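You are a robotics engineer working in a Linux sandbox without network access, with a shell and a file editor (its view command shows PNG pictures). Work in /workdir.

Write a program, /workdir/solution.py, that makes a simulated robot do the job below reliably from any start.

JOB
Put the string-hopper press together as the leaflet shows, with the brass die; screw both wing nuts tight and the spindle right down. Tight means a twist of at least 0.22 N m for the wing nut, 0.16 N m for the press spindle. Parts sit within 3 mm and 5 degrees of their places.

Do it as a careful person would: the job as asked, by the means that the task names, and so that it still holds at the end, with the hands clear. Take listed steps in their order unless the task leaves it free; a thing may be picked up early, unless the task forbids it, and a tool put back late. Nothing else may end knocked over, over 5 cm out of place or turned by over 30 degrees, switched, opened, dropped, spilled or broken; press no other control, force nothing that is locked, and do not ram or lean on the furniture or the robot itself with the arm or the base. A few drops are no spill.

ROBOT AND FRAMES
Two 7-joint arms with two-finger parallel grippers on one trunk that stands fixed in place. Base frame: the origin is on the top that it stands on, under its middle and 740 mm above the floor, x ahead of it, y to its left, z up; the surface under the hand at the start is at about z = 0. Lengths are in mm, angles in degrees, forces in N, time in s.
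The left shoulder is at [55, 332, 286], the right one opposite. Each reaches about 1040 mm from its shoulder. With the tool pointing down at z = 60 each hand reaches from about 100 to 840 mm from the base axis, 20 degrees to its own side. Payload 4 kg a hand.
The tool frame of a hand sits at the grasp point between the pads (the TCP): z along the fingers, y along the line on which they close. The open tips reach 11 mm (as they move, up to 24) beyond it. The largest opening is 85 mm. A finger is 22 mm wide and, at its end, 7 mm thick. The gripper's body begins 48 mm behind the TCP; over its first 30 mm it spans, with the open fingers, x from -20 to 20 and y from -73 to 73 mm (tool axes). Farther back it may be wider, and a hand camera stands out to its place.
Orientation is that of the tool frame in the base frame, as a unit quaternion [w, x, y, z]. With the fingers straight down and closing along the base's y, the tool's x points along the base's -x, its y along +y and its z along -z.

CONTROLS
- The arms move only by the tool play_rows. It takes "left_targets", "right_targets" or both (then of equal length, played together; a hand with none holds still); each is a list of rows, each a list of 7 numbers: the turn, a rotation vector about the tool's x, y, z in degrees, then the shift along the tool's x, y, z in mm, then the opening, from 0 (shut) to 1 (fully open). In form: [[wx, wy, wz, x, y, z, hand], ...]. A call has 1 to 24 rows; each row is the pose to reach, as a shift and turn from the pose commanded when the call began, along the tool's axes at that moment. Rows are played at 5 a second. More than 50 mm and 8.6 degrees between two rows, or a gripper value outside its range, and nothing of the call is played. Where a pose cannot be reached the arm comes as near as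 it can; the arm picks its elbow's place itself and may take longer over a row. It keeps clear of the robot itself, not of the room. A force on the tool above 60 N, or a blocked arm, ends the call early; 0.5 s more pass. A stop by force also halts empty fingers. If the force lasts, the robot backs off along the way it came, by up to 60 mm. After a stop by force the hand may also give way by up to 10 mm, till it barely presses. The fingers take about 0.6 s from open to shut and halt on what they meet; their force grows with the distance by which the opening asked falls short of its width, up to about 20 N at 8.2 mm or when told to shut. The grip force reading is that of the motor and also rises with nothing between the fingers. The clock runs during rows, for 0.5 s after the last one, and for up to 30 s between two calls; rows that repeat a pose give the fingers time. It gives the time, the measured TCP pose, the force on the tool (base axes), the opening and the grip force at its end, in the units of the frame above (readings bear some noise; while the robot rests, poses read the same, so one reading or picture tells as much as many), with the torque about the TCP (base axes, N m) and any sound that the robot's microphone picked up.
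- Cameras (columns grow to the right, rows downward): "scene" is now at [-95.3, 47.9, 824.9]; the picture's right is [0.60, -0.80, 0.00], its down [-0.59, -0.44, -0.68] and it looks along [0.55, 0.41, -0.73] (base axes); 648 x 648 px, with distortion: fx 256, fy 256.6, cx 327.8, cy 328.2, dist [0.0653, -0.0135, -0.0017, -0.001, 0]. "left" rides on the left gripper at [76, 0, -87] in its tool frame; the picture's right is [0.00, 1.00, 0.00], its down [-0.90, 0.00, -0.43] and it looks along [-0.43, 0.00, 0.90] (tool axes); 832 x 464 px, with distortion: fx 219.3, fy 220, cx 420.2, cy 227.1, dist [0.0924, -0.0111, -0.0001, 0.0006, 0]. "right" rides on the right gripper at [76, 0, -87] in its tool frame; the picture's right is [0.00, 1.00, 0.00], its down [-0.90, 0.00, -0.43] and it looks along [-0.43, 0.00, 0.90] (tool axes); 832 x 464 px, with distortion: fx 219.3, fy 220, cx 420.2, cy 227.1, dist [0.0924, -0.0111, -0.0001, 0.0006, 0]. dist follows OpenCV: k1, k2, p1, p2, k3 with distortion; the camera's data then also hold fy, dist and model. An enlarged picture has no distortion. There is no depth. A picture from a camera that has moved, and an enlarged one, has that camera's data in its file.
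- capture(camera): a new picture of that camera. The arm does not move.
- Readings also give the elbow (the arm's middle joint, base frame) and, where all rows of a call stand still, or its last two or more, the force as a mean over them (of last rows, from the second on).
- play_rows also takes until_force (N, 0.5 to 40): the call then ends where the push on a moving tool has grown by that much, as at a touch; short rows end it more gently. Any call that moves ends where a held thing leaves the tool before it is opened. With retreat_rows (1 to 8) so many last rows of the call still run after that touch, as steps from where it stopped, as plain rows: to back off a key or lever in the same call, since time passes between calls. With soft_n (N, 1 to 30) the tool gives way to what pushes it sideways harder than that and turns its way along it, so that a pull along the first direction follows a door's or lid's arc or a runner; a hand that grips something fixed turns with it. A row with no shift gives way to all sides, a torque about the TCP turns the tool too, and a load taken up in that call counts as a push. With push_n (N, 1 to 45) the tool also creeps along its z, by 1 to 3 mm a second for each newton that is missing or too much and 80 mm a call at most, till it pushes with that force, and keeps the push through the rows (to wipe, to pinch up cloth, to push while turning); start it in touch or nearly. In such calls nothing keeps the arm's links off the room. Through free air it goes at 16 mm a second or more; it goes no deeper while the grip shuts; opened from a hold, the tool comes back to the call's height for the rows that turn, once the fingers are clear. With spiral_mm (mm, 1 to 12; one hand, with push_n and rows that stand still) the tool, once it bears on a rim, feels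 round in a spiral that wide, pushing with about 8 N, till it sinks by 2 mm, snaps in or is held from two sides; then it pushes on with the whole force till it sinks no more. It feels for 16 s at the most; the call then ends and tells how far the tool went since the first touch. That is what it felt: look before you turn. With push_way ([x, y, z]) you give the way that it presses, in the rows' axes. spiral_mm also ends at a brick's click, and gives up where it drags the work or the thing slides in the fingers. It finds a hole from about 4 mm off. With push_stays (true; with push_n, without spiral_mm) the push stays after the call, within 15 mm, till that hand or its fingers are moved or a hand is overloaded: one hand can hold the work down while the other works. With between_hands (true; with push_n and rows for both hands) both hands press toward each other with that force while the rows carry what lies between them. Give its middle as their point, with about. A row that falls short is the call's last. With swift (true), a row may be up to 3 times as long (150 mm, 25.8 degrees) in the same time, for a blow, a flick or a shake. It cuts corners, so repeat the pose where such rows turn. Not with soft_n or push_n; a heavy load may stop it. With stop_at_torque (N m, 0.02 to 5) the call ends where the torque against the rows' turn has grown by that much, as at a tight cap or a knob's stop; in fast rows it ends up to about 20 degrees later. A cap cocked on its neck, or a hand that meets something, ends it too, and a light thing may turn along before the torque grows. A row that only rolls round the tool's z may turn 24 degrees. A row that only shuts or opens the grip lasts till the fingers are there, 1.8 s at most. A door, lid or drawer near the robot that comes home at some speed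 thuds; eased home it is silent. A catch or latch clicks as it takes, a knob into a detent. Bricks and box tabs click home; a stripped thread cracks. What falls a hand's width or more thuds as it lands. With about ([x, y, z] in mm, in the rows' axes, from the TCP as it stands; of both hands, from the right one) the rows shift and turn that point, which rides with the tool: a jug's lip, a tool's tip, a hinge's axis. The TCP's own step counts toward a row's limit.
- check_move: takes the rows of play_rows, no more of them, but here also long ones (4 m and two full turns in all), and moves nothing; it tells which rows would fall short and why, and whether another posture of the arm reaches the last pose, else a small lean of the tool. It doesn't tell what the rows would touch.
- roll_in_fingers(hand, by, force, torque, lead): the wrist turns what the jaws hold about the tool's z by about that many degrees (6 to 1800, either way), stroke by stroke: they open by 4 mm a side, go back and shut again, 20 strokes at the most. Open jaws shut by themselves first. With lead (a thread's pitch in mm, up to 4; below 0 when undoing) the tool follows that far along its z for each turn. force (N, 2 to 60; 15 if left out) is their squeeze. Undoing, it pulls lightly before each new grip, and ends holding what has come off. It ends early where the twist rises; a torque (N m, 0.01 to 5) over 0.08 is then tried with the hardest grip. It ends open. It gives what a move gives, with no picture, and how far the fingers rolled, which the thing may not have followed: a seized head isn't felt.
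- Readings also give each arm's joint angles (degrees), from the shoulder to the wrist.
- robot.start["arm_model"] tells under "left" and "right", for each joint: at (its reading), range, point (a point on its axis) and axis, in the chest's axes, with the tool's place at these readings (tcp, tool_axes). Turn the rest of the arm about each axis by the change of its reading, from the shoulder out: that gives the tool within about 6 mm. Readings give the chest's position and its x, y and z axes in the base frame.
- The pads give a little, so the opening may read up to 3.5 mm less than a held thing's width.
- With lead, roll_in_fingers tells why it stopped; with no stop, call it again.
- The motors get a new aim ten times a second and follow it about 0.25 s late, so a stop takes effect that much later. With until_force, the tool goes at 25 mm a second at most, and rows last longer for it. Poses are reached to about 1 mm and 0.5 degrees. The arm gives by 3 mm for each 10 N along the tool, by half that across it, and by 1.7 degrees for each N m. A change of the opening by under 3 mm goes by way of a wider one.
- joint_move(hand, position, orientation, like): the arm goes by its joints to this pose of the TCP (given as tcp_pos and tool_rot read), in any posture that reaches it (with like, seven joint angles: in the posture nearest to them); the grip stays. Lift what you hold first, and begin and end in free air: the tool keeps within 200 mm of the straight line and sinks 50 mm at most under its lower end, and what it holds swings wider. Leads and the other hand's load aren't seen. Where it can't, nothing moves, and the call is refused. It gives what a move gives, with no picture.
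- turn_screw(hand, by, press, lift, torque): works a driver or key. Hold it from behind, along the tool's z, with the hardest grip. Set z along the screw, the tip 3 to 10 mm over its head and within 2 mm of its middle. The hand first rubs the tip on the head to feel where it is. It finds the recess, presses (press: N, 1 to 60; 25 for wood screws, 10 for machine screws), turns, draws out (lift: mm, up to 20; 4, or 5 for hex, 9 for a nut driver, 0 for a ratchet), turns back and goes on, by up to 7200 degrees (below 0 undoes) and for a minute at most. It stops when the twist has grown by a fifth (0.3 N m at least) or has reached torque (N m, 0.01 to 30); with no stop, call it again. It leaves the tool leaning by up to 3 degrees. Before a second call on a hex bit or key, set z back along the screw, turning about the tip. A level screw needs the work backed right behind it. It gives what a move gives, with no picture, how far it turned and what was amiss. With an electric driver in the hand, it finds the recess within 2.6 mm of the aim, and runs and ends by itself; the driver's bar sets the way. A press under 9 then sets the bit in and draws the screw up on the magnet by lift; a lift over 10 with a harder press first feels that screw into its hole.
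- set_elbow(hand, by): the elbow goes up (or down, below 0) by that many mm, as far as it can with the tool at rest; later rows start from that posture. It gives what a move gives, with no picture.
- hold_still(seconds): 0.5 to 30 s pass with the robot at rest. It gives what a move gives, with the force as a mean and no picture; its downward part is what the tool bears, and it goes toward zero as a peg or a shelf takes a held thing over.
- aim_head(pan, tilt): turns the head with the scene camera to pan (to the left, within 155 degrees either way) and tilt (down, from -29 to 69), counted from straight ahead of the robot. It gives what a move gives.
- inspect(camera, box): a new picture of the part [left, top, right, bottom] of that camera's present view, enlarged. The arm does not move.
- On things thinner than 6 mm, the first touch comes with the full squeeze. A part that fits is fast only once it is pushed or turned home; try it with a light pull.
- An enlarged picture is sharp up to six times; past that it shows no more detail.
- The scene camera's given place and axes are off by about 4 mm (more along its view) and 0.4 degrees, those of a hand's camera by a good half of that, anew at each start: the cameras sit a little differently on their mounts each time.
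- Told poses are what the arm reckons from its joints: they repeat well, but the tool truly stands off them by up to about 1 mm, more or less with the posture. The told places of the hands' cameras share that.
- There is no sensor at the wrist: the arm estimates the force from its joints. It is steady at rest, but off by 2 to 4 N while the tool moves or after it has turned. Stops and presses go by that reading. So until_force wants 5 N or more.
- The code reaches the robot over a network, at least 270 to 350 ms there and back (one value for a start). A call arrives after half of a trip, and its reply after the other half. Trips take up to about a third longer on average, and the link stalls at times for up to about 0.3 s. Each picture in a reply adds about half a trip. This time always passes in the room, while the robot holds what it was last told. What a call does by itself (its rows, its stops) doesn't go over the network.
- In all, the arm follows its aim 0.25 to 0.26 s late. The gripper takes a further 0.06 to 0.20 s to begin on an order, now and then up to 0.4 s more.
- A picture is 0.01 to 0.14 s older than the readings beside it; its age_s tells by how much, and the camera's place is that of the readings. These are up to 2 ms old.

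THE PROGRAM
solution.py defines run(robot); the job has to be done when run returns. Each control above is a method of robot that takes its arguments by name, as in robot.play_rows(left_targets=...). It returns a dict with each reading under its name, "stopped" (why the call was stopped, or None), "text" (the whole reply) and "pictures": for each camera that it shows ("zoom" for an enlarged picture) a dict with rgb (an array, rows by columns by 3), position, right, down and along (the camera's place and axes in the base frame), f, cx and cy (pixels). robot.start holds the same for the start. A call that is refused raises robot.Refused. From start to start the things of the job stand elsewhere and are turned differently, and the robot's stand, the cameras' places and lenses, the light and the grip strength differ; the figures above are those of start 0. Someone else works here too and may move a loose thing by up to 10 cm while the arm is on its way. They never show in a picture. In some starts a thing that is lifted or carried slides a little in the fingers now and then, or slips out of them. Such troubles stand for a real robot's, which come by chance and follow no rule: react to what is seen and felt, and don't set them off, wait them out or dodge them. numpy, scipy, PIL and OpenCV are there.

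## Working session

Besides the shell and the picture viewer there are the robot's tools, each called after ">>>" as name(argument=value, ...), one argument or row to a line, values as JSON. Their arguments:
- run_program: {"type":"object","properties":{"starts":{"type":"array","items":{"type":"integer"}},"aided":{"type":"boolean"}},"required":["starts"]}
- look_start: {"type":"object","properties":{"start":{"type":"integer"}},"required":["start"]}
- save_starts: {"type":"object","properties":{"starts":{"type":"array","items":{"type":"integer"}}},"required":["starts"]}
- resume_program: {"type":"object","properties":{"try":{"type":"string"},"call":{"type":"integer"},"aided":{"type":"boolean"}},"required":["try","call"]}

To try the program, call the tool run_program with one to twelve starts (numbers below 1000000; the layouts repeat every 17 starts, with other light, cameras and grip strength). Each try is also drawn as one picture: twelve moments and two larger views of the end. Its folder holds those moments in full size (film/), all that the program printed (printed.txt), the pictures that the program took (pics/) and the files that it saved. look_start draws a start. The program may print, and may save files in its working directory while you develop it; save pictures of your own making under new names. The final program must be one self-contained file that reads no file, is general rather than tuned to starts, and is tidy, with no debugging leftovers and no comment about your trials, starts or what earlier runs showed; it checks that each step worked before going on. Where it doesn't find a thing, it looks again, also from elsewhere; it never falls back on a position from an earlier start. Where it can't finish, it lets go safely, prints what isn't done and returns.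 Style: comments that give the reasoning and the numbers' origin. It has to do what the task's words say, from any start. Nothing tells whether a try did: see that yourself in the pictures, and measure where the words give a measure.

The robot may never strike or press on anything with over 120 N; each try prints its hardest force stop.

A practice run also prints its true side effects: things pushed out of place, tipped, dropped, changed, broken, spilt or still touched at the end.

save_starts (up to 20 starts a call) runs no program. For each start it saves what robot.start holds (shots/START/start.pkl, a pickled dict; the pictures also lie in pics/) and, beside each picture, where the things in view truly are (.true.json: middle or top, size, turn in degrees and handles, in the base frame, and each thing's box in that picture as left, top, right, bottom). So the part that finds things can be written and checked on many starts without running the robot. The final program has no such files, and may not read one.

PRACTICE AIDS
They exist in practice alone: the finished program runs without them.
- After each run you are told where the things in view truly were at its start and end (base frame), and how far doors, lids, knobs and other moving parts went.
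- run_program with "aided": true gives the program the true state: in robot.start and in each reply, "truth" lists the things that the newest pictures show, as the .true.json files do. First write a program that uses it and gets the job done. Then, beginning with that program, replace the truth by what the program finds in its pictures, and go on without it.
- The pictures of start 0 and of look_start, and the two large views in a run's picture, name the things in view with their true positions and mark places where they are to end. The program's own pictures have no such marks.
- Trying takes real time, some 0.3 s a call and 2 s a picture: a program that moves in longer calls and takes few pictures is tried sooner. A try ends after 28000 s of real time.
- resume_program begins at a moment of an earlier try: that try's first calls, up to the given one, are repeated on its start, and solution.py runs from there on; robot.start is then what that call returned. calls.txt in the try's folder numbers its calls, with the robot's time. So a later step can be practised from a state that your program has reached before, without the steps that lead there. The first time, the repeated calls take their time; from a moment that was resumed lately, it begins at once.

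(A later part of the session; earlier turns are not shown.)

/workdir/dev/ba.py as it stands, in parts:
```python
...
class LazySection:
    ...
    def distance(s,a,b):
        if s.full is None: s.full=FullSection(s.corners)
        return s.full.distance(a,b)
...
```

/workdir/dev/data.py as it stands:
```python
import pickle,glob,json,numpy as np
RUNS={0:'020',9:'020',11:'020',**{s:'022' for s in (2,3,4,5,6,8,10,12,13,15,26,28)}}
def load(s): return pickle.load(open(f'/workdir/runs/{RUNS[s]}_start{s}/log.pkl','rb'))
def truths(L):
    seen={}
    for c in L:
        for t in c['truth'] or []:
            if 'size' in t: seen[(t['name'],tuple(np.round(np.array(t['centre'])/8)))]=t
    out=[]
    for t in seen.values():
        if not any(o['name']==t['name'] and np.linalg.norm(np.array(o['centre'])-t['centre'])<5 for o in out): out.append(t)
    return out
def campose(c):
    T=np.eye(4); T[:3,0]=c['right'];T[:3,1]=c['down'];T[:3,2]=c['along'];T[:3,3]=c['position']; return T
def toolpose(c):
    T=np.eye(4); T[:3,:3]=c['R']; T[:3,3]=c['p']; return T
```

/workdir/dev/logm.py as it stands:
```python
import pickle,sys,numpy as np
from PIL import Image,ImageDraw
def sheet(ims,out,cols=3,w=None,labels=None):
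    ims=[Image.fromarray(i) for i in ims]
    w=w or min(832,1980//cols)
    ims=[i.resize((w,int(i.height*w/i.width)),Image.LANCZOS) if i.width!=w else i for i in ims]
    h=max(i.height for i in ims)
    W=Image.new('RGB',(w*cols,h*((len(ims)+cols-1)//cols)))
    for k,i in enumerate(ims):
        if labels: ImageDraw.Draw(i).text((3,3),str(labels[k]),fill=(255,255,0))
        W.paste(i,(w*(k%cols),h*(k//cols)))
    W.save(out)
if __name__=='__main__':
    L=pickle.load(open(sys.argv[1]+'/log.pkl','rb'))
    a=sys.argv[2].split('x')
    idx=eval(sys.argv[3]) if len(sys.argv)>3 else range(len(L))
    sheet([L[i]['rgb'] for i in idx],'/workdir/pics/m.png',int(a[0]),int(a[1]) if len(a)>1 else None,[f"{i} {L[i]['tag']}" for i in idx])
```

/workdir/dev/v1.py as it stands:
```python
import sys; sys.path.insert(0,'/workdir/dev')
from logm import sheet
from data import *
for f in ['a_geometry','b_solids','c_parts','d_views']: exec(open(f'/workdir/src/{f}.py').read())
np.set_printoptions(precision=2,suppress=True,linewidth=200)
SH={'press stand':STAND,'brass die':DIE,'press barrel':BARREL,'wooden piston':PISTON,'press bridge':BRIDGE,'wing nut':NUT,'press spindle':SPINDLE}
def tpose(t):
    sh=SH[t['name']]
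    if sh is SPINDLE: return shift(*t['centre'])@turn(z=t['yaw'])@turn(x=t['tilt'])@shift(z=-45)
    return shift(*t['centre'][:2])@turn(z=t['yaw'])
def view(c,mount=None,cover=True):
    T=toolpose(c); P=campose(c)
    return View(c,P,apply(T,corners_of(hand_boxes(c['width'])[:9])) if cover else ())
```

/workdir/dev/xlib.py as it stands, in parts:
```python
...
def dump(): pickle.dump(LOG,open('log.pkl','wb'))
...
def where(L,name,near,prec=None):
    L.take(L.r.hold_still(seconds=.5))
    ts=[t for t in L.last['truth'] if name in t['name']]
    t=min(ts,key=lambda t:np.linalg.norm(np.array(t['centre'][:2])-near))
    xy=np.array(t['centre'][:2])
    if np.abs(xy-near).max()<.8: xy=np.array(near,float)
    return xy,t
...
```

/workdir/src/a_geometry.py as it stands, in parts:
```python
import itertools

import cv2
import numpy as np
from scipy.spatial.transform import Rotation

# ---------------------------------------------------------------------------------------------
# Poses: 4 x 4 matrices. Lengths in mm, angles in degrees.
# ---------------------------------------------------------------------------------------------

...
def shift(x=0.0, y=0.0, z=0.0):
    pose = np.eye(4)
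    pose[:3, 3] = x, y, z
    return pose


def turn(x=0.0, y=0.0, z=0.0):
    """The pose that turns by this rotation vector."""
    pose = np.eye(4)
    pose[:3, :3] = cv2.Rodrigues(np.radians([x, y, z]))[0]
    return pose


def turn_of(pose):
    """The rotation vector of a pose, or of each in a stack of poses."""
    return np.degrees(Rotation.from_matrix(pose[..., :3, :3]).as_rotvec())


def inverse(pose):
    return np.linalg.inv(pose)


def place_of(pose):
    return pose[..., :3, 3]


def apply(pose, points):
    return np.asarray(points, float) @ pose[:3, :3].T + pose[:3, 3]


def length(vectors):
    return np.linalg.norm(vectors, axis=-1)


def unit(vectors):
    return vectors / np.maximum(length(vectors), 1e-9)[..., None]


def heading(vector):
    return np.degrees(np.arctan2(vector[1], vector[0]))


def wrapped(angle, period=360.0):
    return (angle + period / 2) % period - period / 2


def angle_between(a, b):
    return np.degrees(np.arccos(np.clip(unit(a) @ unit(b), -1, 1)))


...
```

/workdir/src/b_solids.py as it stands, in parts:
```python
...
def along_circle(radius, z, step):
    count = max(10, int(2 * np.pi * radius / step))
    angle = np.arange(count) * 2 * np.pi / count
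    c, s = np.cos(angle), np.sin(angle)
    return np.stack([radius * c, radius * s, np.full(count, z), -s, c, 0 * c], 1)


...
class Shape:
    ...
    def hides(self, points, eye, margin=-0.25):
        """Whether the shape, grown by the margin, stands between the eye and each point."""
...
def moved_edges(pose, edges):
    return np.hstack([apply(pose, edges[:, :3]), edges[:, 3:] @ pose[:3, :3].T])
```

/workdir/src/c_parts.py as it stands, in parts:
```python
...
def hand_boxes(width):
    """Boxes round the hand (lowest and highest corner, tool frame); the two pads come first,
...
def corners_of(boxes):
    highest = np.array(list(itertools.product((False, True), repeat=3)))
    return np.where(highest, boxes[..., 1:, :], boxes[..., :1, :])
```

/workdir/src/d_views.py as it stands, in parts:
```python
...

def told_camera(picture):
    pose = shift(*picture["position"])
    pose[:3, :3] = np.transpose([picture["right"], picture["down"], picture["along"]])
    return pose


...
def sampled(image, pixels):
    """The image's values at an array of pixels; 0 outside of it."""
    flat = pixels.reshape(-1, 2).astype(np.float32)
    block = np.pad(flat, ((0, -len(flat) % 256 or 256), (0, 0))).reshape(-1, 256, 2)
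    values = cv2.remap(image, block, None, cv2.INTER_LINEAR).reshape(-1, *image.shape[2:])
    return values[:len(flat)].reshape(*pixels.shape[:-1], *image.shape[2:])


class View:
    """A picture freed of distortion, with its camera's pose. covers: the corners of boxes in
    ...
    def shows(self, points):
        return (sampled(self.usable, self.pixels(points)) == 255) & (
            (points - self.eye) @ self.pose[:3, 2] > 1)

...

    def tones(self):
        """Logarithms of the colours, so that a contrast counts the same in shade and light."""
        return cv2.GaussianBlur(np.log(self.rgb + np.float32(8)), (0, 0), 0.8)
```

View /workdir/pics/m.png

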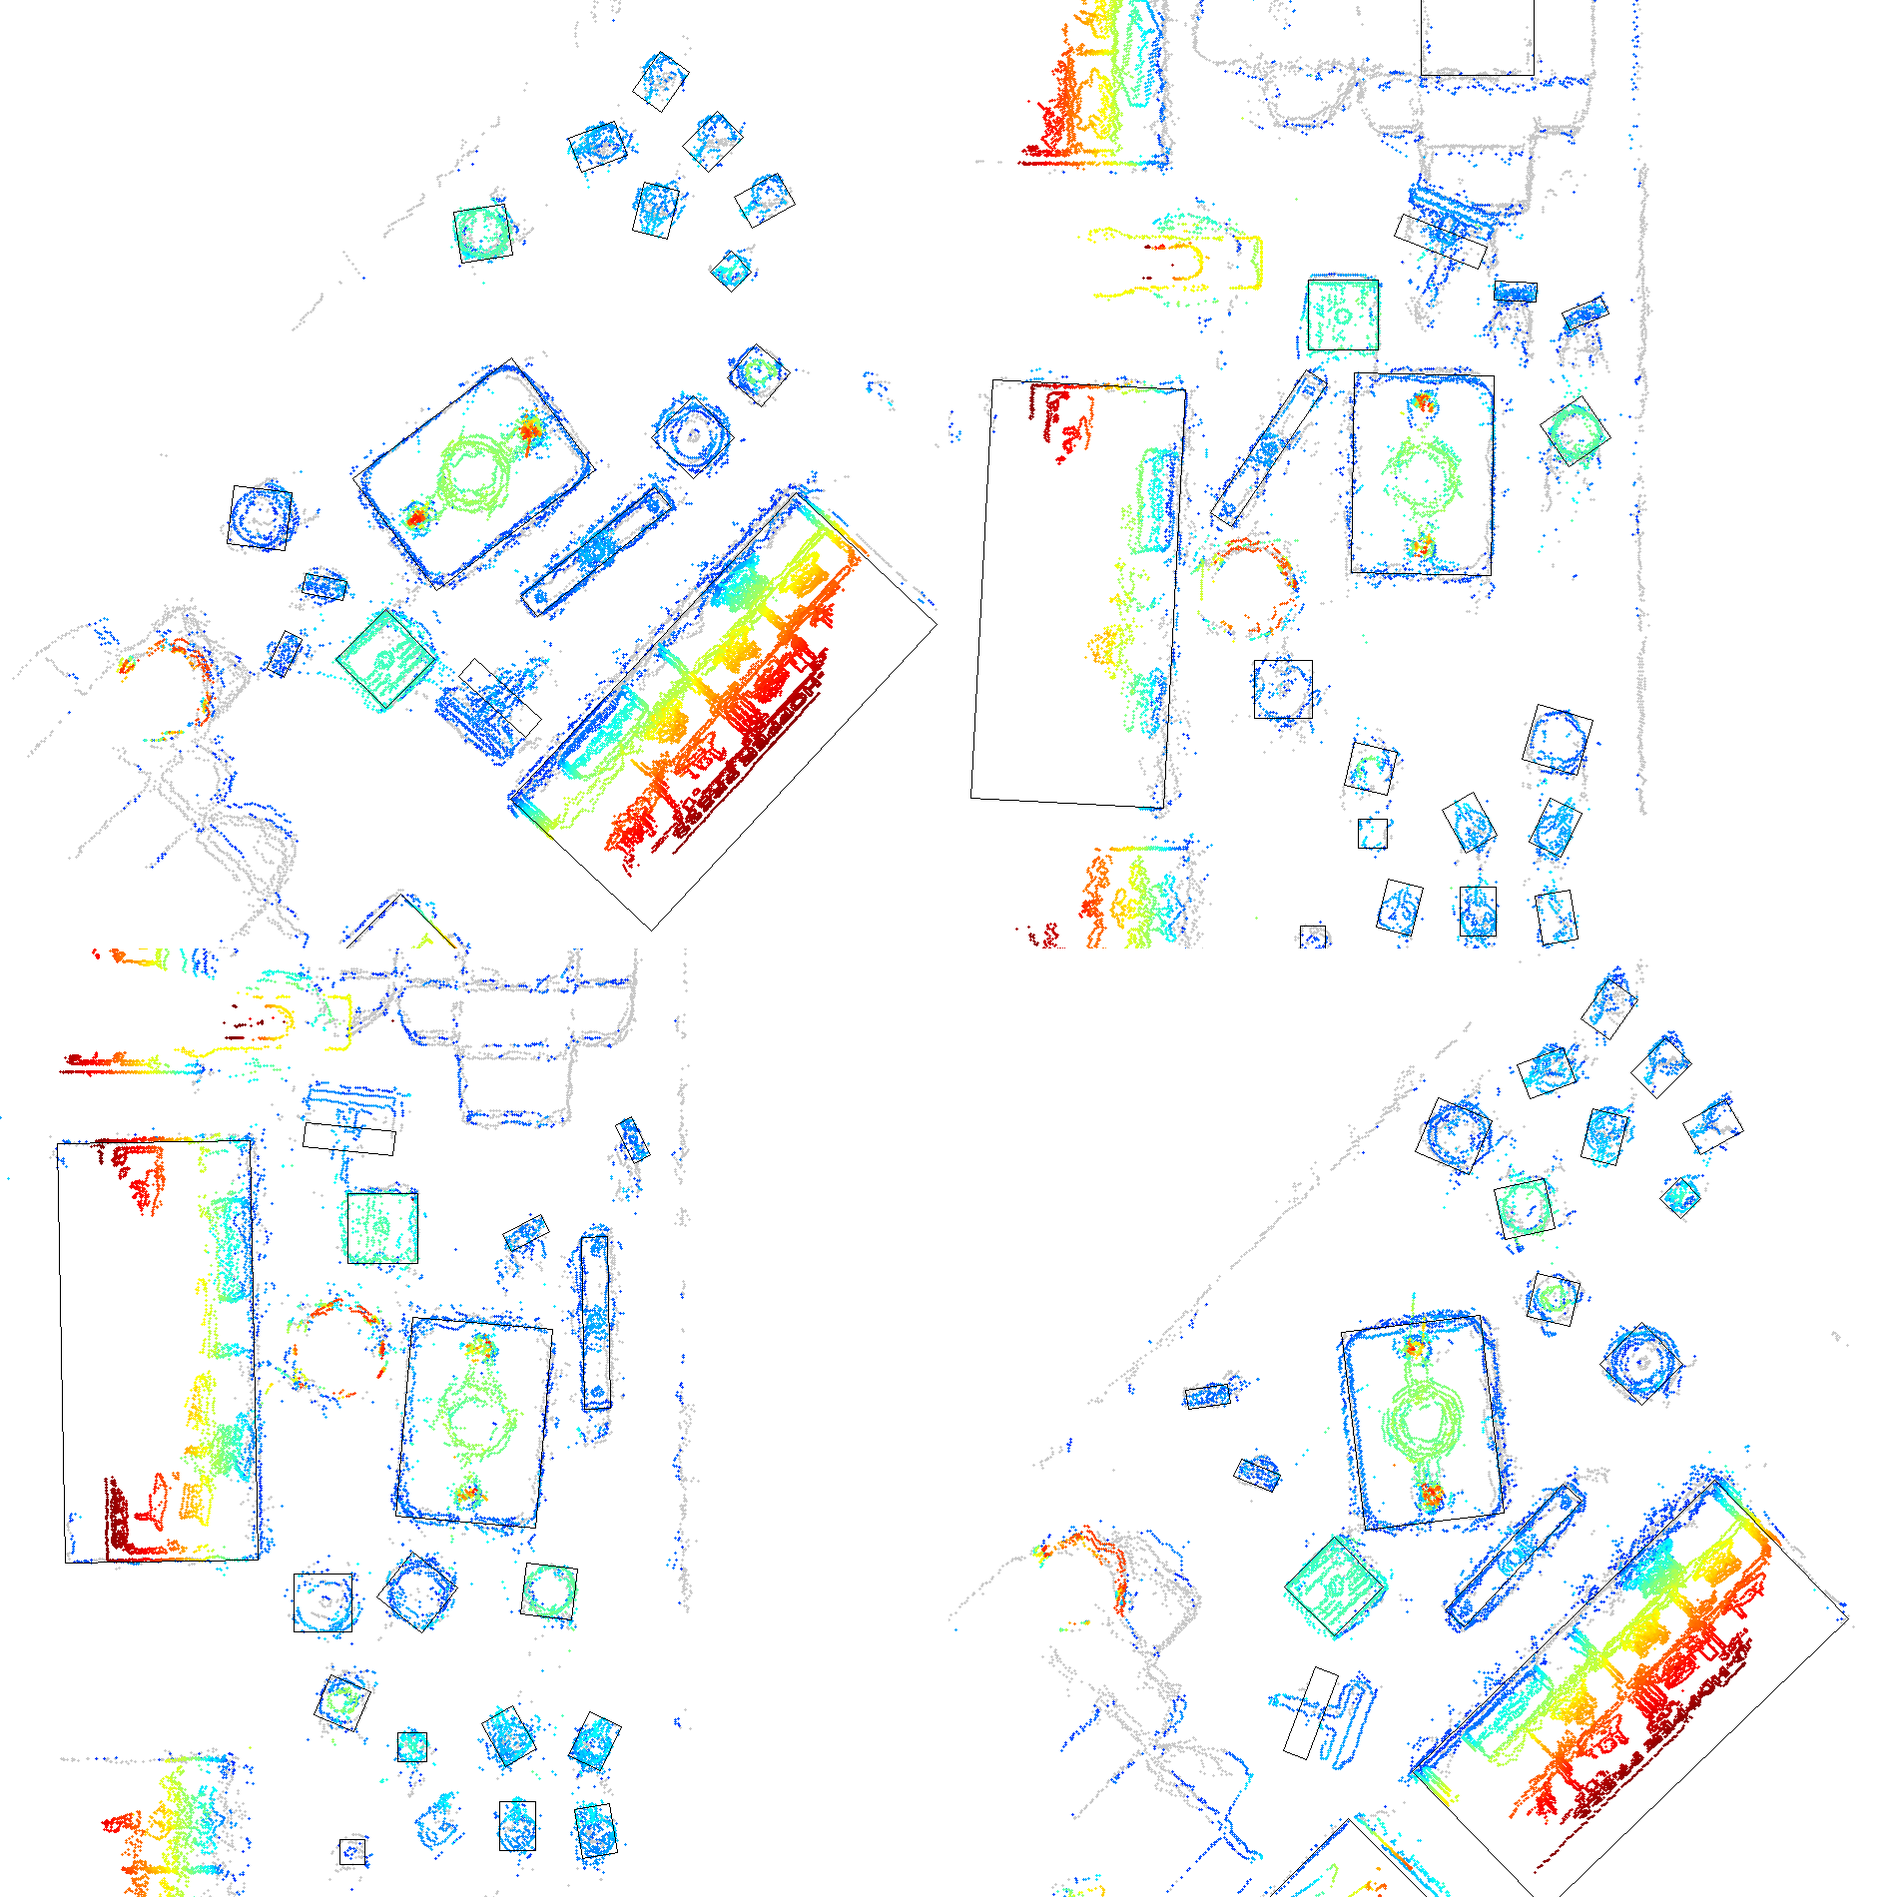

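```bash
cd /workdir; python3 - <<'E'
s=open('src/a_geometry.py').read()
s=s.replace('''import itertools

import cv2
import numpy as np
from scipy.spatial.transform import Rotation
''','''import itertools
from collections import namedtuple
from functools import cache, cached_property

import cv2
import numpy as np
from scipy.spatial import KDTree
from scipy.spatial.transform import Rotation
''')
open('src/a_geometry.py','w').write(s)
s=open('src/d_views.py').read()
i=s.index('    def tones(self):')
s=s[:i]+'''    def mm_a_pixel(self, point):
        return (point - self.eye) @ self.pose[:3, 2] / self.lens[0, 0]

    def tones(self):
        """Logarithms of the colours, so that a contrast counts the same in shade and light."""
        return cv2.GaussianBlur(np.log(self.rgb + np.float32(8)), (0, 0), 0.9)

    @cached_property
    def slopes(self):
        """The products xx, xy and yy of the picture's gradient, summed over the colours."""
        tones, total = self.tones(), np.ones((1, 3))
        x, y = (cv2.Scharr(tones, -1, *order, scale=1 / 32) for order in ((1, 0), (0, 1)))
        return cv2.merge([cv2.transform(a * b, total) for a, b in ((x, x), (x, y), (y, y))])

    @cached_property
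    def likeness(self):
        """How much each pixel looks like each coloured material, from 0 to 255."""
        # Between the ratios red to green and green to blue, each material lies on a ray of its
        # own that starts at the table's grey.
        red, green, blue = cv2.split(self.tones())
        strength, hue = cv2.cartToPolar(red - green + 0.01, green - blue - 0.12, angleInDegrees=True)
        coloured = 255 * np.clip((strength - 0.13) / 0.15, 0, 1)
        return {material: np.uint8(coloured * np.clip((half - abs(wrapped(hue - ray))) / 8, 0, 1))
                for material, ray, half in (("red", 5, 30), ("wood", 47, 21), ("brass", 71, 22))}

    def edges_across(self, pixels, normals, reach):
        """The offsets and weights of the five clearest edges that run across each normal."""
        steps = np.arange(-reach - 1, reach + 2, dtype=np.float32)
        xx, xy, yy = sampled(self.slopes, pixels[:, None] + steps[:, None] * normals[:, None]).T
        x, y = np.float32(normals.T)
        across = (xx * x * x + 2 * xy * x * y + yy * y * y).T
        steep = np.sqrt(np.maximum(across, 0))
        before, here, after = steep[:, :-2], steep[:, 1:-1], steep[:, 2:]
        square = (across > 0.9 * (xx + yy).T)[:, 1:-1]  # to the normal, within 18 degrees
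        weights = np.where(square & (here >= before) & (here > after),
                           here ** 2 / (here ** 2 + FAINT_EDGE ** 2), 0)
        offsets = steps[1:-1] + np.clip(
            (after - before) / (2 * np.abs(2 * here - before - after) + 1e-6), -0.5, 0.5)
        clearest = np.argpartition(-weights, 4, axis=1)[:, :5]
        return np.take_along_axis(offsets, clearest, 1), np.take_along_axis(weights, clearest, 1)


'''
s=s.replace('''

def told_camera''','''
FAINT_EDGE = 0.025  # change of the tones a pixel; about three times what the grain makes


def told_camera''',1)
open('src/d_views.py','w').write(s)
E
cat > src/e_finding.py <<'E'
# ---------------------------------------------------------------------------------------------
# Finding a part: its colours tell roughly where it lies, its edges tell exactly.
# ---------------------------------------------------------------------------------------------

# match: the share of the part's visible edges that the picture confirms; seen: the share of its
# edges that nothing else covers.
Sighting = namedtuple("Sighting", "pose match seen")

TRIAL_MOVES = np.vstack([np.zeros(6), np.random.default_rng(0).normal(size=(1200, 6))])


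def visible_edges(shape, pose, view, others):
    """The shape's edges that the view can show, and their share of those that face it."""
    eye = apply(inverse(pose), view.eye)
    edges = shape.edges(eye)
    facing = edges = edges[~shape.hides(edges[:, :3], eye)]
    edges = edges[view.shows(apply(pose, edges[:, :3]))]
    for other, other_pose in others:
        into = inverse(other_pose)
        edges = edges[~other.hides(apply(into @ pose, edges[:, :3]), apply(into, view.eye))]
    return edges, len(edges) / max(len(facing), 1)


def best_move(effects, offsets, weights, so_far, spread, noise):
    """The move, counted in standard deviations, that lays most edges on edges of the picture.
    effects: by how many pixels each of its six parts shifts each edge. Near edges are easily
    taken for one another, so many moves are tried and the best few are followed up."""
    def nearness(gaps, blur):
        return weights * np.exp(-0.5 * (gaps / blur) ** 2)

    trials = spread * TRIAL_MOVES
    shifts = np.float32(trials @ effects.T)
    blur = max(2 * noise, 0.2 * shifts.std())
    table = nearness(offsets - blur / 2 * np.arange(-30, 31, dtype=np.float32)[:, None, None], blur)
    rows = np.clip(shifts * (2 / blur) + 30.5, 0, 60).astype(int)
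    moves = trials[np.argsort(-np.take_along_axis(table.max(2), rows, 0).sum(1))[:8]]
    worth = 30 / len(effects) / noise ** 2  # errors of neighbouring edge points go together
    for width in np.geomspace(blur, 1.5 * noise, 6):
        pulls = nearness(offsets - (moves @ effects.T)[..., None], width)
        aims = offsets[np.arange(len(offsets)), pulls.argmax(2)]
        weighed = worth * pulls.max(2)[:, None, :] * effects.T
        moves = np.linalg.solve(weighed @ effects + np.eye(6),
                                weighed @ aims[..., None] - so_far[:, None])[..., 0]
    matches = nearness(offsets - (moves @ effects.T)[..., None], 2 * noise).max(2).mean(1)
    best = np.argmax(matches - 0.003 * length(so_far + moves) ** 2)
    return moves[best], matches[best]


def fitted(shape, guess, view, doubt, others=(), frame=None):
    """The pose near the guess at which the shape's edges lie on those in the view. doubt: the
    guess's standard deviations along and about the axes of the frame. others: shapes with their
    poses, which may cover it."""
    frame = shift(*apply(guess, shape.middle)) if frame is None else frame
    noise = np.hypot(0.4, 0.12 / view.mm_a_pixel(place_of(frame)))  # of the picture, of the model
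    pose, so_far = guess, np.zeros(6)
    for spread in (1.0, 0.3, 0.05):
        edges, seen = visible_edges(shape, pose, view, others)
        if len(edges) < 20:
            return Sighting(guess, 0.0, 0.0)
        points, along = np.hsplit(moved_edges(pose, edges), 2)
        pixels = view.pixels(points)
        normals = unit(view.pixels(points + 0.1 * along) - pixels) @ [[0, 1], [-1, 0]]

        def after(move):
            return frame @ shift(*(move * doubt)[:3]) @ turn(*(move * doubt)[3:]) @ inverse(frame) @ guess

        effects = np.transpose([100 * np.sum(
            (view.pixels(apply(after(so_far + nudge), edges[:, :3])) - pixels) * normals, 1)
            for nudge in np.eye(6) / 100])
        reach = int(min(90, 5 + 4 * noise + 2.5 * spread * np.median(length(effects))))
        move, match = best_move(effects, *view.edges_across(pixels, normals, reach),
                                so_far, spread, noise)
        so_far = so_far + move
        pose = after(so_far)
    return Sighting(pose, match, seen)


@cache
def colour_probes(shape):
    """The shape's main colour, points on that, and points with normals a little outside it."""
    colour = max(("red", "wood", "brass"), key=list(shape.materials).count)
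    skin, gap = shape.skin[shape.materials == colour], 2 + shape.radius / 15
    pick = np.random.default_rng(0)
    around = pick.choice(skin, 600) + 3 * gap * unit(pick.normal(size=(600, 3)))
    around = around[shape.distance(around) > gap][:100]
    normals = unit(np.transpose([shape.distance(around + d) - shape.distance(around - d)
                                 for d in np.eye(3)]))
    return (colour, pick.permutation(skin)[:48],
            around - (shape.distance(around)[:, None] - gap) * normals, normals)


def guesses(shape, rests, view, around, reach):
    """Poses in which the shape would explain a patch of its colour, each with a score up to 1,
    the best first. rests: its poses at the origin, which are tried at all places and headings."""
    colour, inside, outside, normals = colour_probes(shape)

    def likeness(places, points):
        seen = (np.float32(apply(view.projection, places))[:, None]
                + np.float32(points @ view.projection[:, :3].T))
        return sampled(view.likeness[colour], seen[..., :2] / seen[..., 2:]) / np.float32(255)

    step = min(3 + shape.radius / 20, reach / 6)
    line = np.arange(-reach, reach + 1, step)
    grid = np.stack(np.meshgrid(line + around[0], line + around[1], 0.0), -1).reshape(-1, 3)
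    poses, scores = [np.zeros((0, 4, 4))], [np.zeros(0)]
    for rest in rests:
        middle = apply(rest, inside.mean(0))
        places = grid[view.shows(grid + middle[2] * Z)]
        places = places[likeness(places, along_circle(15, middle[2], 10)[:, :3]).max(1) > 0.5]
        headings = shape.period if abs(rest[2, 2]) > 0.999 else 360
        for angle in np.arange(0, headings or 1, 8 if shape.radius > 60 else 15):
            pose = turn(z=angle) @ shift(*-middle[:2]) @ rest
            some = places[likeness(places, apply(pose, inside[:10])).mean(1) > 0.4]
            # Of the points outside, those count that lie beside the shape as the camera sees it.
            beside = np.maximum(0.4 - np.abs(unit(view.eye - some) @ pose[:3, :3] @ normals.T), 0)
            score = (likeness(some, apply(pose, inside)).mean(1)
                     - np.sum(beside * likeness(some, apply(pose, outside)), 1) / beside.sum(1))
            best = np.argsort(-score)[:40]
            poses.append(np.reshape([shift(*place) @ pose for place in some[best]], (-1, 4, 4)))
            scores.append(score[best])
    order = np.argsort(-np.concatenate(scores))
    return np.concatenate(poses)[order], np.concatenate(scores)[order]


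def distinct(shape, poses, mm, degrees=180.0):
    """The numbers of the poses that differ from all earlier ones by so much."""
    middles, left = poses[:, :3] @ [*shape.middle, 1], np.arange(len(poses))
    while len(left):
        first = left[0]
        yield first
        alike = poses[left, :3, 2] @ poses[first, :3, 2]
        if shape.period:
            alike = np.minimum(alike, np.abs(poses[left, :3, 0] @ poses[first, :3, 0]))
        left = left[(length(middles[left] - middles[first]) > mm)
                    | (alike < np.cos(np.radians(degrees)) - 1e-6)]


def resting(shape, orientation):
    """The pose in which the shape, turned like this, touches the table under the origin."""
    x, y, _ = apply(orientation, shape.middle)
    return shift(-x, -y, -apply(orientation, shape.points)[:, 2].min()) @ orientation


E
sed -i "s/'d_views'\]/'d_views','e_finding']/" dev/v1.py
cat >> dev/v1.py <<'E'
import time
def overlay(v,sh,pose,im=None,col=(0,255,255),others=()):
    im=v.rgb.copy() if im is None else im
    e,_=visible_edges(sh,pose,v,others)
    for p in v.pixels(apply(pose,e[:,:3])): cv2.circle(im,(int(p[0]*8),int(p[1]*8)),8,col,-1,cv2.LINE_AA,3)
    return im
def calibrate(c):
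    M=inverse(toolpose(c))@campose(c)
    f=fitted(OPEN_PADS,np.eye(4),View(c,M),np.array([2,2,2.5,.2,.2,.2]))
    return inverse(f.pose)@M,f
def view(c,mount=None,cover=True):
    T=toolpose(c); P=campose(c) if mount is None else T@mount
    return View(c,P,apply(T,corners_of(hand_boxes(c['width'])[:9])) if cover else ())
E
cat > dev/v4.py <<'E'
exec(open('/workdir/dev/v1.py').read())
ims=[];MT={}
for s in RUNS:
    L=load(s); out=[]
    for c in L:
        if c['tag']=='fingers':
            t=time.time(); M,f=calibrate(c); out.append(f'{place_of(f.pose)} {turn_of(f.pose)} {f.match:.2f} {time.time()-t:.2f}s'); MT[s]=M
    print(s,*out)
    ims.append(overlay(View(c0:=[c for c in L if c['tag']=='fingers'][-1],M),OPEN_PADS,np.eye(4)))
pickle.dump(MT,open('/workdir/dev/mounts.pkl','wb'))
sheet(ims[:4],'/workdir/pics/m.png',2)
E
python3 dev/v4.py
```

```text
0 [ 3.39 -0.91 -5.72] [-0.01 -0.1   0.07] 0.80 0.07s [ 5.04 -0.29  0.26] [-0.02 -0.03  0.03] 0.40 0.05s
9 [ 1.32  0.5  -3.05] [ 0.11 -0.07  0.26] 0.84 0.05s [-1.37 -0.31 -3.06] [-0.03 -0.06  0.04] 0.75 0.05s
11 [-1.77  0.2   0.49] [-0.04  0.09 -0.03] 0.79 0.05s [-1.67  1.16  1.01] [-0.05 -0.06  0.1 ] 0.85 0.04s
2 [ 0.78  2.6  -2.53] [ 0.11 -0.03  0.02] 0.84 0.04s [ 1.55  2.91 -2.46] [-0.03  0.02  0.23] 0.85 0.04s
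3 [-1.91  0.76  3.63] [-0.04 -0.02 -0.08] 0.76 0.04s [-1.13  0.61  3.82] [-0.12 -0.01 -0.08] 0.84 0.04s
4 [-1.28  1.71 -0.22] [-0.03  0.05  0.12] 0.84 0.04s [-0.24 -0.09  0.06] [-0.1   0.1  -0.04] 0.78 0.04s
5 [ 1.96 -1.02  1.49] [-0.01  0.11 -0.19] 0.80 0.04s [ 1.58 -1.26  1.27] [-0.05  0.09  0.02] 0.84 0.04s
6 [-2.49  0.39 -0.6 ] [ 0.23 -0.   -0.1 ] 0.78 0.04s [-2.2  -0.98 -0.23] [-0.02 -0.06 -0.02] 0.80 0.04s
8 [-2.09  0.06  0.49] [ 0.04 -0.1  -0.01] 0.78 0.04s [-1.8  -0.41  0.43] [-0.07 -0.12 -0.02] 0.79 0.04s
10 [-1.01 -0.32 -1.38] [ 0.13  0.05 -0.01] 0.71 0.04s [-0.62 -2.22 -1.1 ] [ 0.11  0.08 -0.08] 0.78 0.04s
12 [-3.47  0.11  1.23] [ 0.17 -0.   -0.1 ] 0.75 0.04s [-2.7  -1.45  1.12] [ 0.03  0.06 -0.16] 0.83 0.03s
13 [ 0.56  0.6  -2.69] [ 0.2   0.01 -0.3 ] 0.78 0.03s [-0.03  0.65 -2.18] [ 0.05 -0.01 -0.16] 0.83 0.03s
15 [ 2.14  1.32 -6.09] [-0.03 -0.    0.09] 0.79 0.03s [ 2.69  1.25 -6.23] [-0.18 -0.02  0.1 ] 0.88 0.03s
26 [ 2.05  1.13 -2.52] [0.08 0.01 0.15] 0.86 0.03s [-0.63  0.97 -2.21] [-0.04  0.01 -0.03] 0.85 0.03s
28 [ 3.08  1.82 -1.51] [ 0.02  0.08 -0.19] 0.76 0.03s [ 3.95  2.4  -1.17] [ 0.05  0.06 -0.15] 0.82 0.03s
```

```bash
cd /workdir; sed -i 's/np.array(\[2,2,2.5,.2,.2,.2\])/np.array([3,3,4,.2,.2,.2])/' dev/v1.py; sed -i "s/{place_of(f.pose)} {turn_of(f.pose)}/{place_of(M)} {turn_of(M)} tcp {place_of(inverse(M))}/" dev/v4.py; python3 dev/v4.py
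```

```text
0 [ 71.05  -0.02 -81.96] [-19.95 -19.76  88.32] tcp [ -0.26  29.17 104.47] 0.79 0.07s [ 71.04   0.11 -81.95] [-19.92 -19.8   88.36] tcp [ -0.28  29.15 104.47] 0.82 0.05s
9 [ 75.68  -0.7  -83.46] [-20.   -19.86  88.47] tcp [  0.63  32.54 107.86] 0.84 0.05s [ 75.67  -1.36 -83.47] [-20.16 -19.67  88.26] tcp [  0.71  32.55 107.86] 0.75 0.05s
11 [ 76.53  -1.06 -87.99] [-19.97 -19.94  88.25] tcp [  0.91  31.28 112.34] 0.78 0.05s [ 76.78  -0.81 -87.77] [-20.03 -20.16  88.29] tcp [  0.89  31.25 112.35] 0.85 0.05s
2 [ 74.08  -2.06 -84.55] [-20.06 -19.97  88.4 ] tcp [  1.98  30.42 108.21] 0.84 0.05s [ 74.05  -1.85 -84.57] [-19.99 -20.03  88.48] tcp [  1.99  30.41 108.21] 0.85 0.05s
3 [ 77.29  -0.8  -90.67] [-19.95 -19.99  88.24] tcp [  0.7   30.77 115.09] 0.78 0.05s [ 77.19  -0.91 -90.74] [-19.92 -19.91  88.21] tcp [  0.73  30.79 115.08] 0.84 0.05s
4 [ 77.16  -0.29 -86.62] [-19.99 -20.14  88.47] tcp [  0.57  32.2  111.44] 0.84 0.05s [ 76.94  -0.75 -86.82] [-19.99 -19.86  88.39] tcp [  0.6   32.24 111.43] 0.78 0.05s
5 [ 73.94   0.6  -88.39] [-19.93 -19.86  88.28] tcp [ -0.8   28.93 111.54] 0.80 0.05s [ 73.96   0.89 -88.35] [-19.88 -19.95  88.36] tcp [ -0.83  28.92 111.54] 0.84 0.05s
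6 [ 78.27  -0.22 -86.72] [-20.11 -19.77  88.29] tcp [ -0.25  33.44 111.93] 0.77 0.05s [ 78.33  -0.36 -86.64] [-20.17 -19.78  88.25] tcp [ -0.21  33.44 111.91] 0.81 0.05s
8 [ 77.41   0.1  -87.72] [-19.93 -19.8   88.26] tcp [ -0.38  32.42 112.41] 0.78 0.05s [ 77.44   0.06 -87.69] [-19.94 -19.82  88.23] tcp [ -0.36  32.41 112.41] 0.79 0.04s
10 [ 76.87   0.17 -85.79] [-20.11 -19.53  88.3 ] tcp [ -0.92  32.88 110.39] 0.71 0.05s [ 76.86   0.34 -85.83] [-20.   -19.6   88.28] tcp [ -0.91  32.89 110.4 ] 0.78 0.05s
12 [ 79.61   0.46 -87.68] [-20.17 -19.87  88.55] tcp [ -0.63  34.07 113.41] 0.75 0.05s [ 79.43   0.21 -87.87] [-20.12 -19.7   88.49] tcp [ -0.58  34.09 113.44] 0.83 0.04s
13 [ 75.2   -1.87 -84.87] [-20.06 -19.86  88.54] tcp [  1.81  31.44 108.94] 0.78 0.05s [ 75.2   -1.63 -84.91] [-19.96 -19.93  88.6 ] tcp [  1.8   31.46 108.96] 0.83 0.04s
15 [ 72.53  -1.66 -81.24] [-19.98 -19.89  88.25] tcp [  1.44  30.61 104.51] 0.80 0.05s [ 72.56  -1.78 -81.15] [-20.04 -19.91  88.2 ] tcp [  1.47  30.6  104.48] 0.89 0.04s
26 [ 75.01  -2.05 -84.21] [-19.96 -20.04  88.48] tcp [  2.24  31.46 108.3 ] 0.86 0.04s [ 74.97  -2.65 -84.19] [-20.1  -19.87  88.29] tcp [  2.31  31.45 108.26] 0.85 0.04s
28 [ 71.86  -2.09 -85.86] [-20.01 -19.8   88.34] tcp [  1.82  28.13 108.37] 0.76 0.04s [ 71.94  -1.99 -85.8 ] [-20.01 -19.88  88.34] tcp [  1.82  28.12 108.39] 0.82 0.04s
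```

View /workdir/pics/m.png

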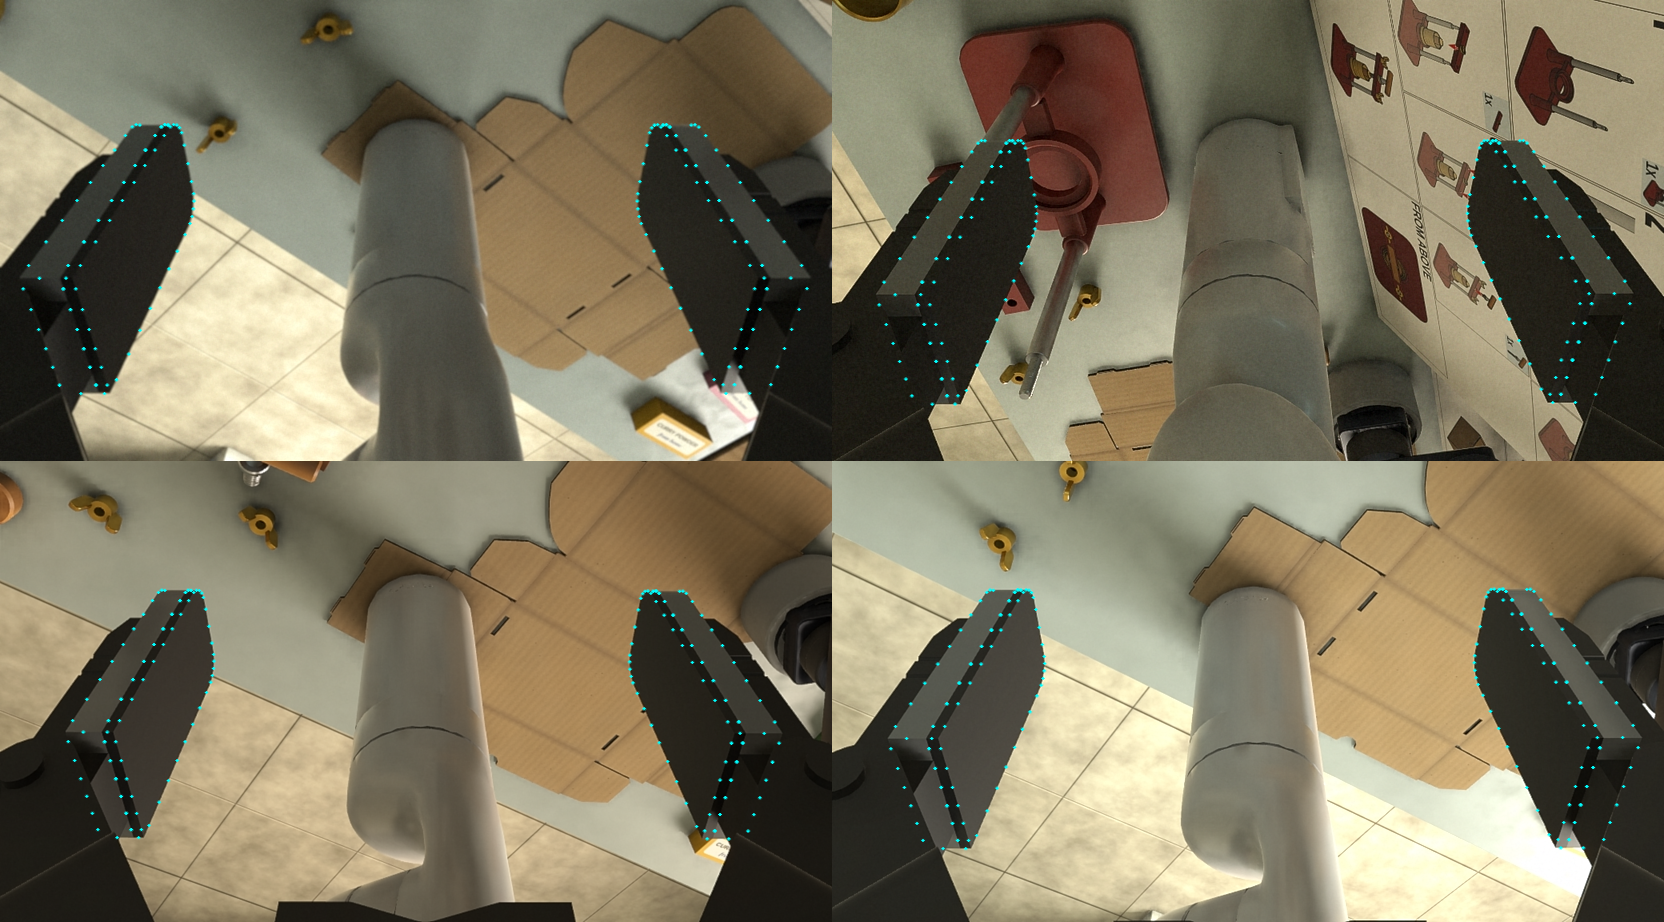

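```bash
cd /workdir; cat >> dev/v1.py <<'E'
MT=pickle.load(open('/workdir/dev/mounts.pkl','rb'))
RESTS={STAND:[np.eye(4)],DIE:[np.eye(4),turn(y=90),turn(y=180)],BARREL:[np.eye(4),turn(y=90),turn(y=180)],PISTON:[np.eye(4),turn(y=100),turn(y=180)],
 BRIDGE:[np.eye(4),turn(x=90),turn(y=90),turn(y=180)],NUT:[np.eye(4),turn(x=90),turn(x=90)@turn(z=22),turn(x=90)@turn(z=-22),turn(x=121)],
 SPINDLE:[turn(x=a) for a in (95.6,75,60,45,30,0)]}
RESTS={k:[resting(k,o) for o in v] for k,v in RESTS.items()}
def located(shape, rests, v, around, reach, others=(), K=6):
    poses,scores=guesses(shape,rests,v,around,reach)
    res=[]
    for i in itertools.islice(distinct(shape,poses,8,25),K):
        up=abs(poses[i][2,2])>.999
        res.append((fitted(shape,poses[i],v,np.array([3,3,.7,.3,.3,5] if up else [3,3,2,6,6,6]),others),scores[i]))
    return sorted(res,key=lambda r:-r[0].match)
E
cat > dev/v5.py <<'E'
exec(open('/workdir/dev/v1.py').read())
R={};bad=[]
for s in RUNS:
    L=load(s); TT=truths(L); st=[tpose(t) for t in TT if t['name']=='press stand'][0]
    for c in L:
        if 'thing' not in c: continue
        t=c['thing']; name=t['name']
        if name=='star die': t=dict(t,name='brass die')
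        sh=SH[t['name']]; v=view(c,MT[s]); T=tpose(t); t0=time.time()
        oth=[] if sh is STAND else [(STAND,st)]
        r=located(sh,RESTS[sh],v,apply(T,colour_probes(sh)[1].mean(0))+[4,-3,0],18,oth)
        if not r: R.setdefault(name,[]).append([s,99,99,99,99,99,0,0,0,0,0]); continue
        f,sc=r[0]; d=apply(f.pose,sh.middle)-apply(T,sh.middle)
        yaw=wrapped(heading(f.pose[:3,0])-heading(T[:3,0]),180) if sh.period else 0
        rival=max([g.match for g,_ in r if length(apply(g.pose,sh.middle)-apply(f.pose,sh.middle))>1 or angle_between(g.pose[:3,2],f.pose[:3,2])>5]+[0])
        row=[s,*d,yaw,angle_between(f.pose[:3,2],T[:3,2]),f.match,f.seen,sc,rival,time.time()-t0]
        R.setdefault(name,[]).append(row)
        if name!='star die' and (length(d)>4.5 or abs(yaw)>3 or row[5]>4 or f.match<.4) and f.seen>.3: bad.append((overlay(v,sh,f.pose,others=oth),f'{name} {np.round(row,2)}'))
for n,a in R.items():
    a=np.array(a); g=a[a[:,7]>.6]
    print(n,len(a),len(g))
    if len(g): print('   rms',np.sqrt((g[:,1:6]**2).mean(0)),'match',np.percentile(g[:,6],[0,10,50,100]),'colour',np.percentile(g[:,8],[0,10,50]),'rival',np.percentile(g[:,9]/g[:,6],[50,100]),'t',g[:,10].mean().round(2))
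print(len(bad))
if bad: sheet([b[0] for b in bad[:12]],'/workdir/pics/m.png',3,640,[b[1] for b in bad[:12]])
E
export OMP_NUM_THREADS=1; time python3 dev/v5.py
```

```text
press stand 30 30
   rms [ 2.16  3.27  0.41 31.56  0.16] match [0.15 0.21 0.31 0.64] colour [0.36 0.44 0.53] rival [0.46 0.94] t 0.44
brass die 27 27
   rms [1.05 1.01 0.53 0.   0.18] match [0.75 0.76 0.81 0.92] colour [0.39 0.44 0.69] rival [0.87 0.93] t 0.31
press barrel 27 27
   rms [  5.33   3.45   1.5    0.   109.95] match [0.23 0.26 0.75 0.88] colour [0.38 0.45 0.49] rival [0.93 1.  ] t 0.26
wooden piston 30 29
   rms [11.92 13.53 14.65  0.   91.87] match [0.08 0.12 0.19 0.78] colour [0.27 0.32 0.63] rival [0.79 0.99] t 0.25
star die 23 0
wing nut 60 60
   rms [ 1.39  1.14  0.62 10.59 15.21] match [0.16 0.64 0.69 0.78] colour [0.55 0.66 0.74] rival [0.3  0.86] t 0.3
press spindle 30 21
   rms [16.48 10.54  2.08  0.47 41.64] match [0.45 0.49 0.57 0.66] colour [0.63 0.69 0.77] rival [0.69 0.99] t 0.35
press bridge 30 30
   rms [ 1.17  1.27  0.79  0.24 73.31] match [0.6  0.67 0.74 0.85] colour [0.7  0.76 0.81] rival [0.84 0.99] t 0.3
69
real	1m16.527s
user	1m16.053s
sys	0m0.428s
```

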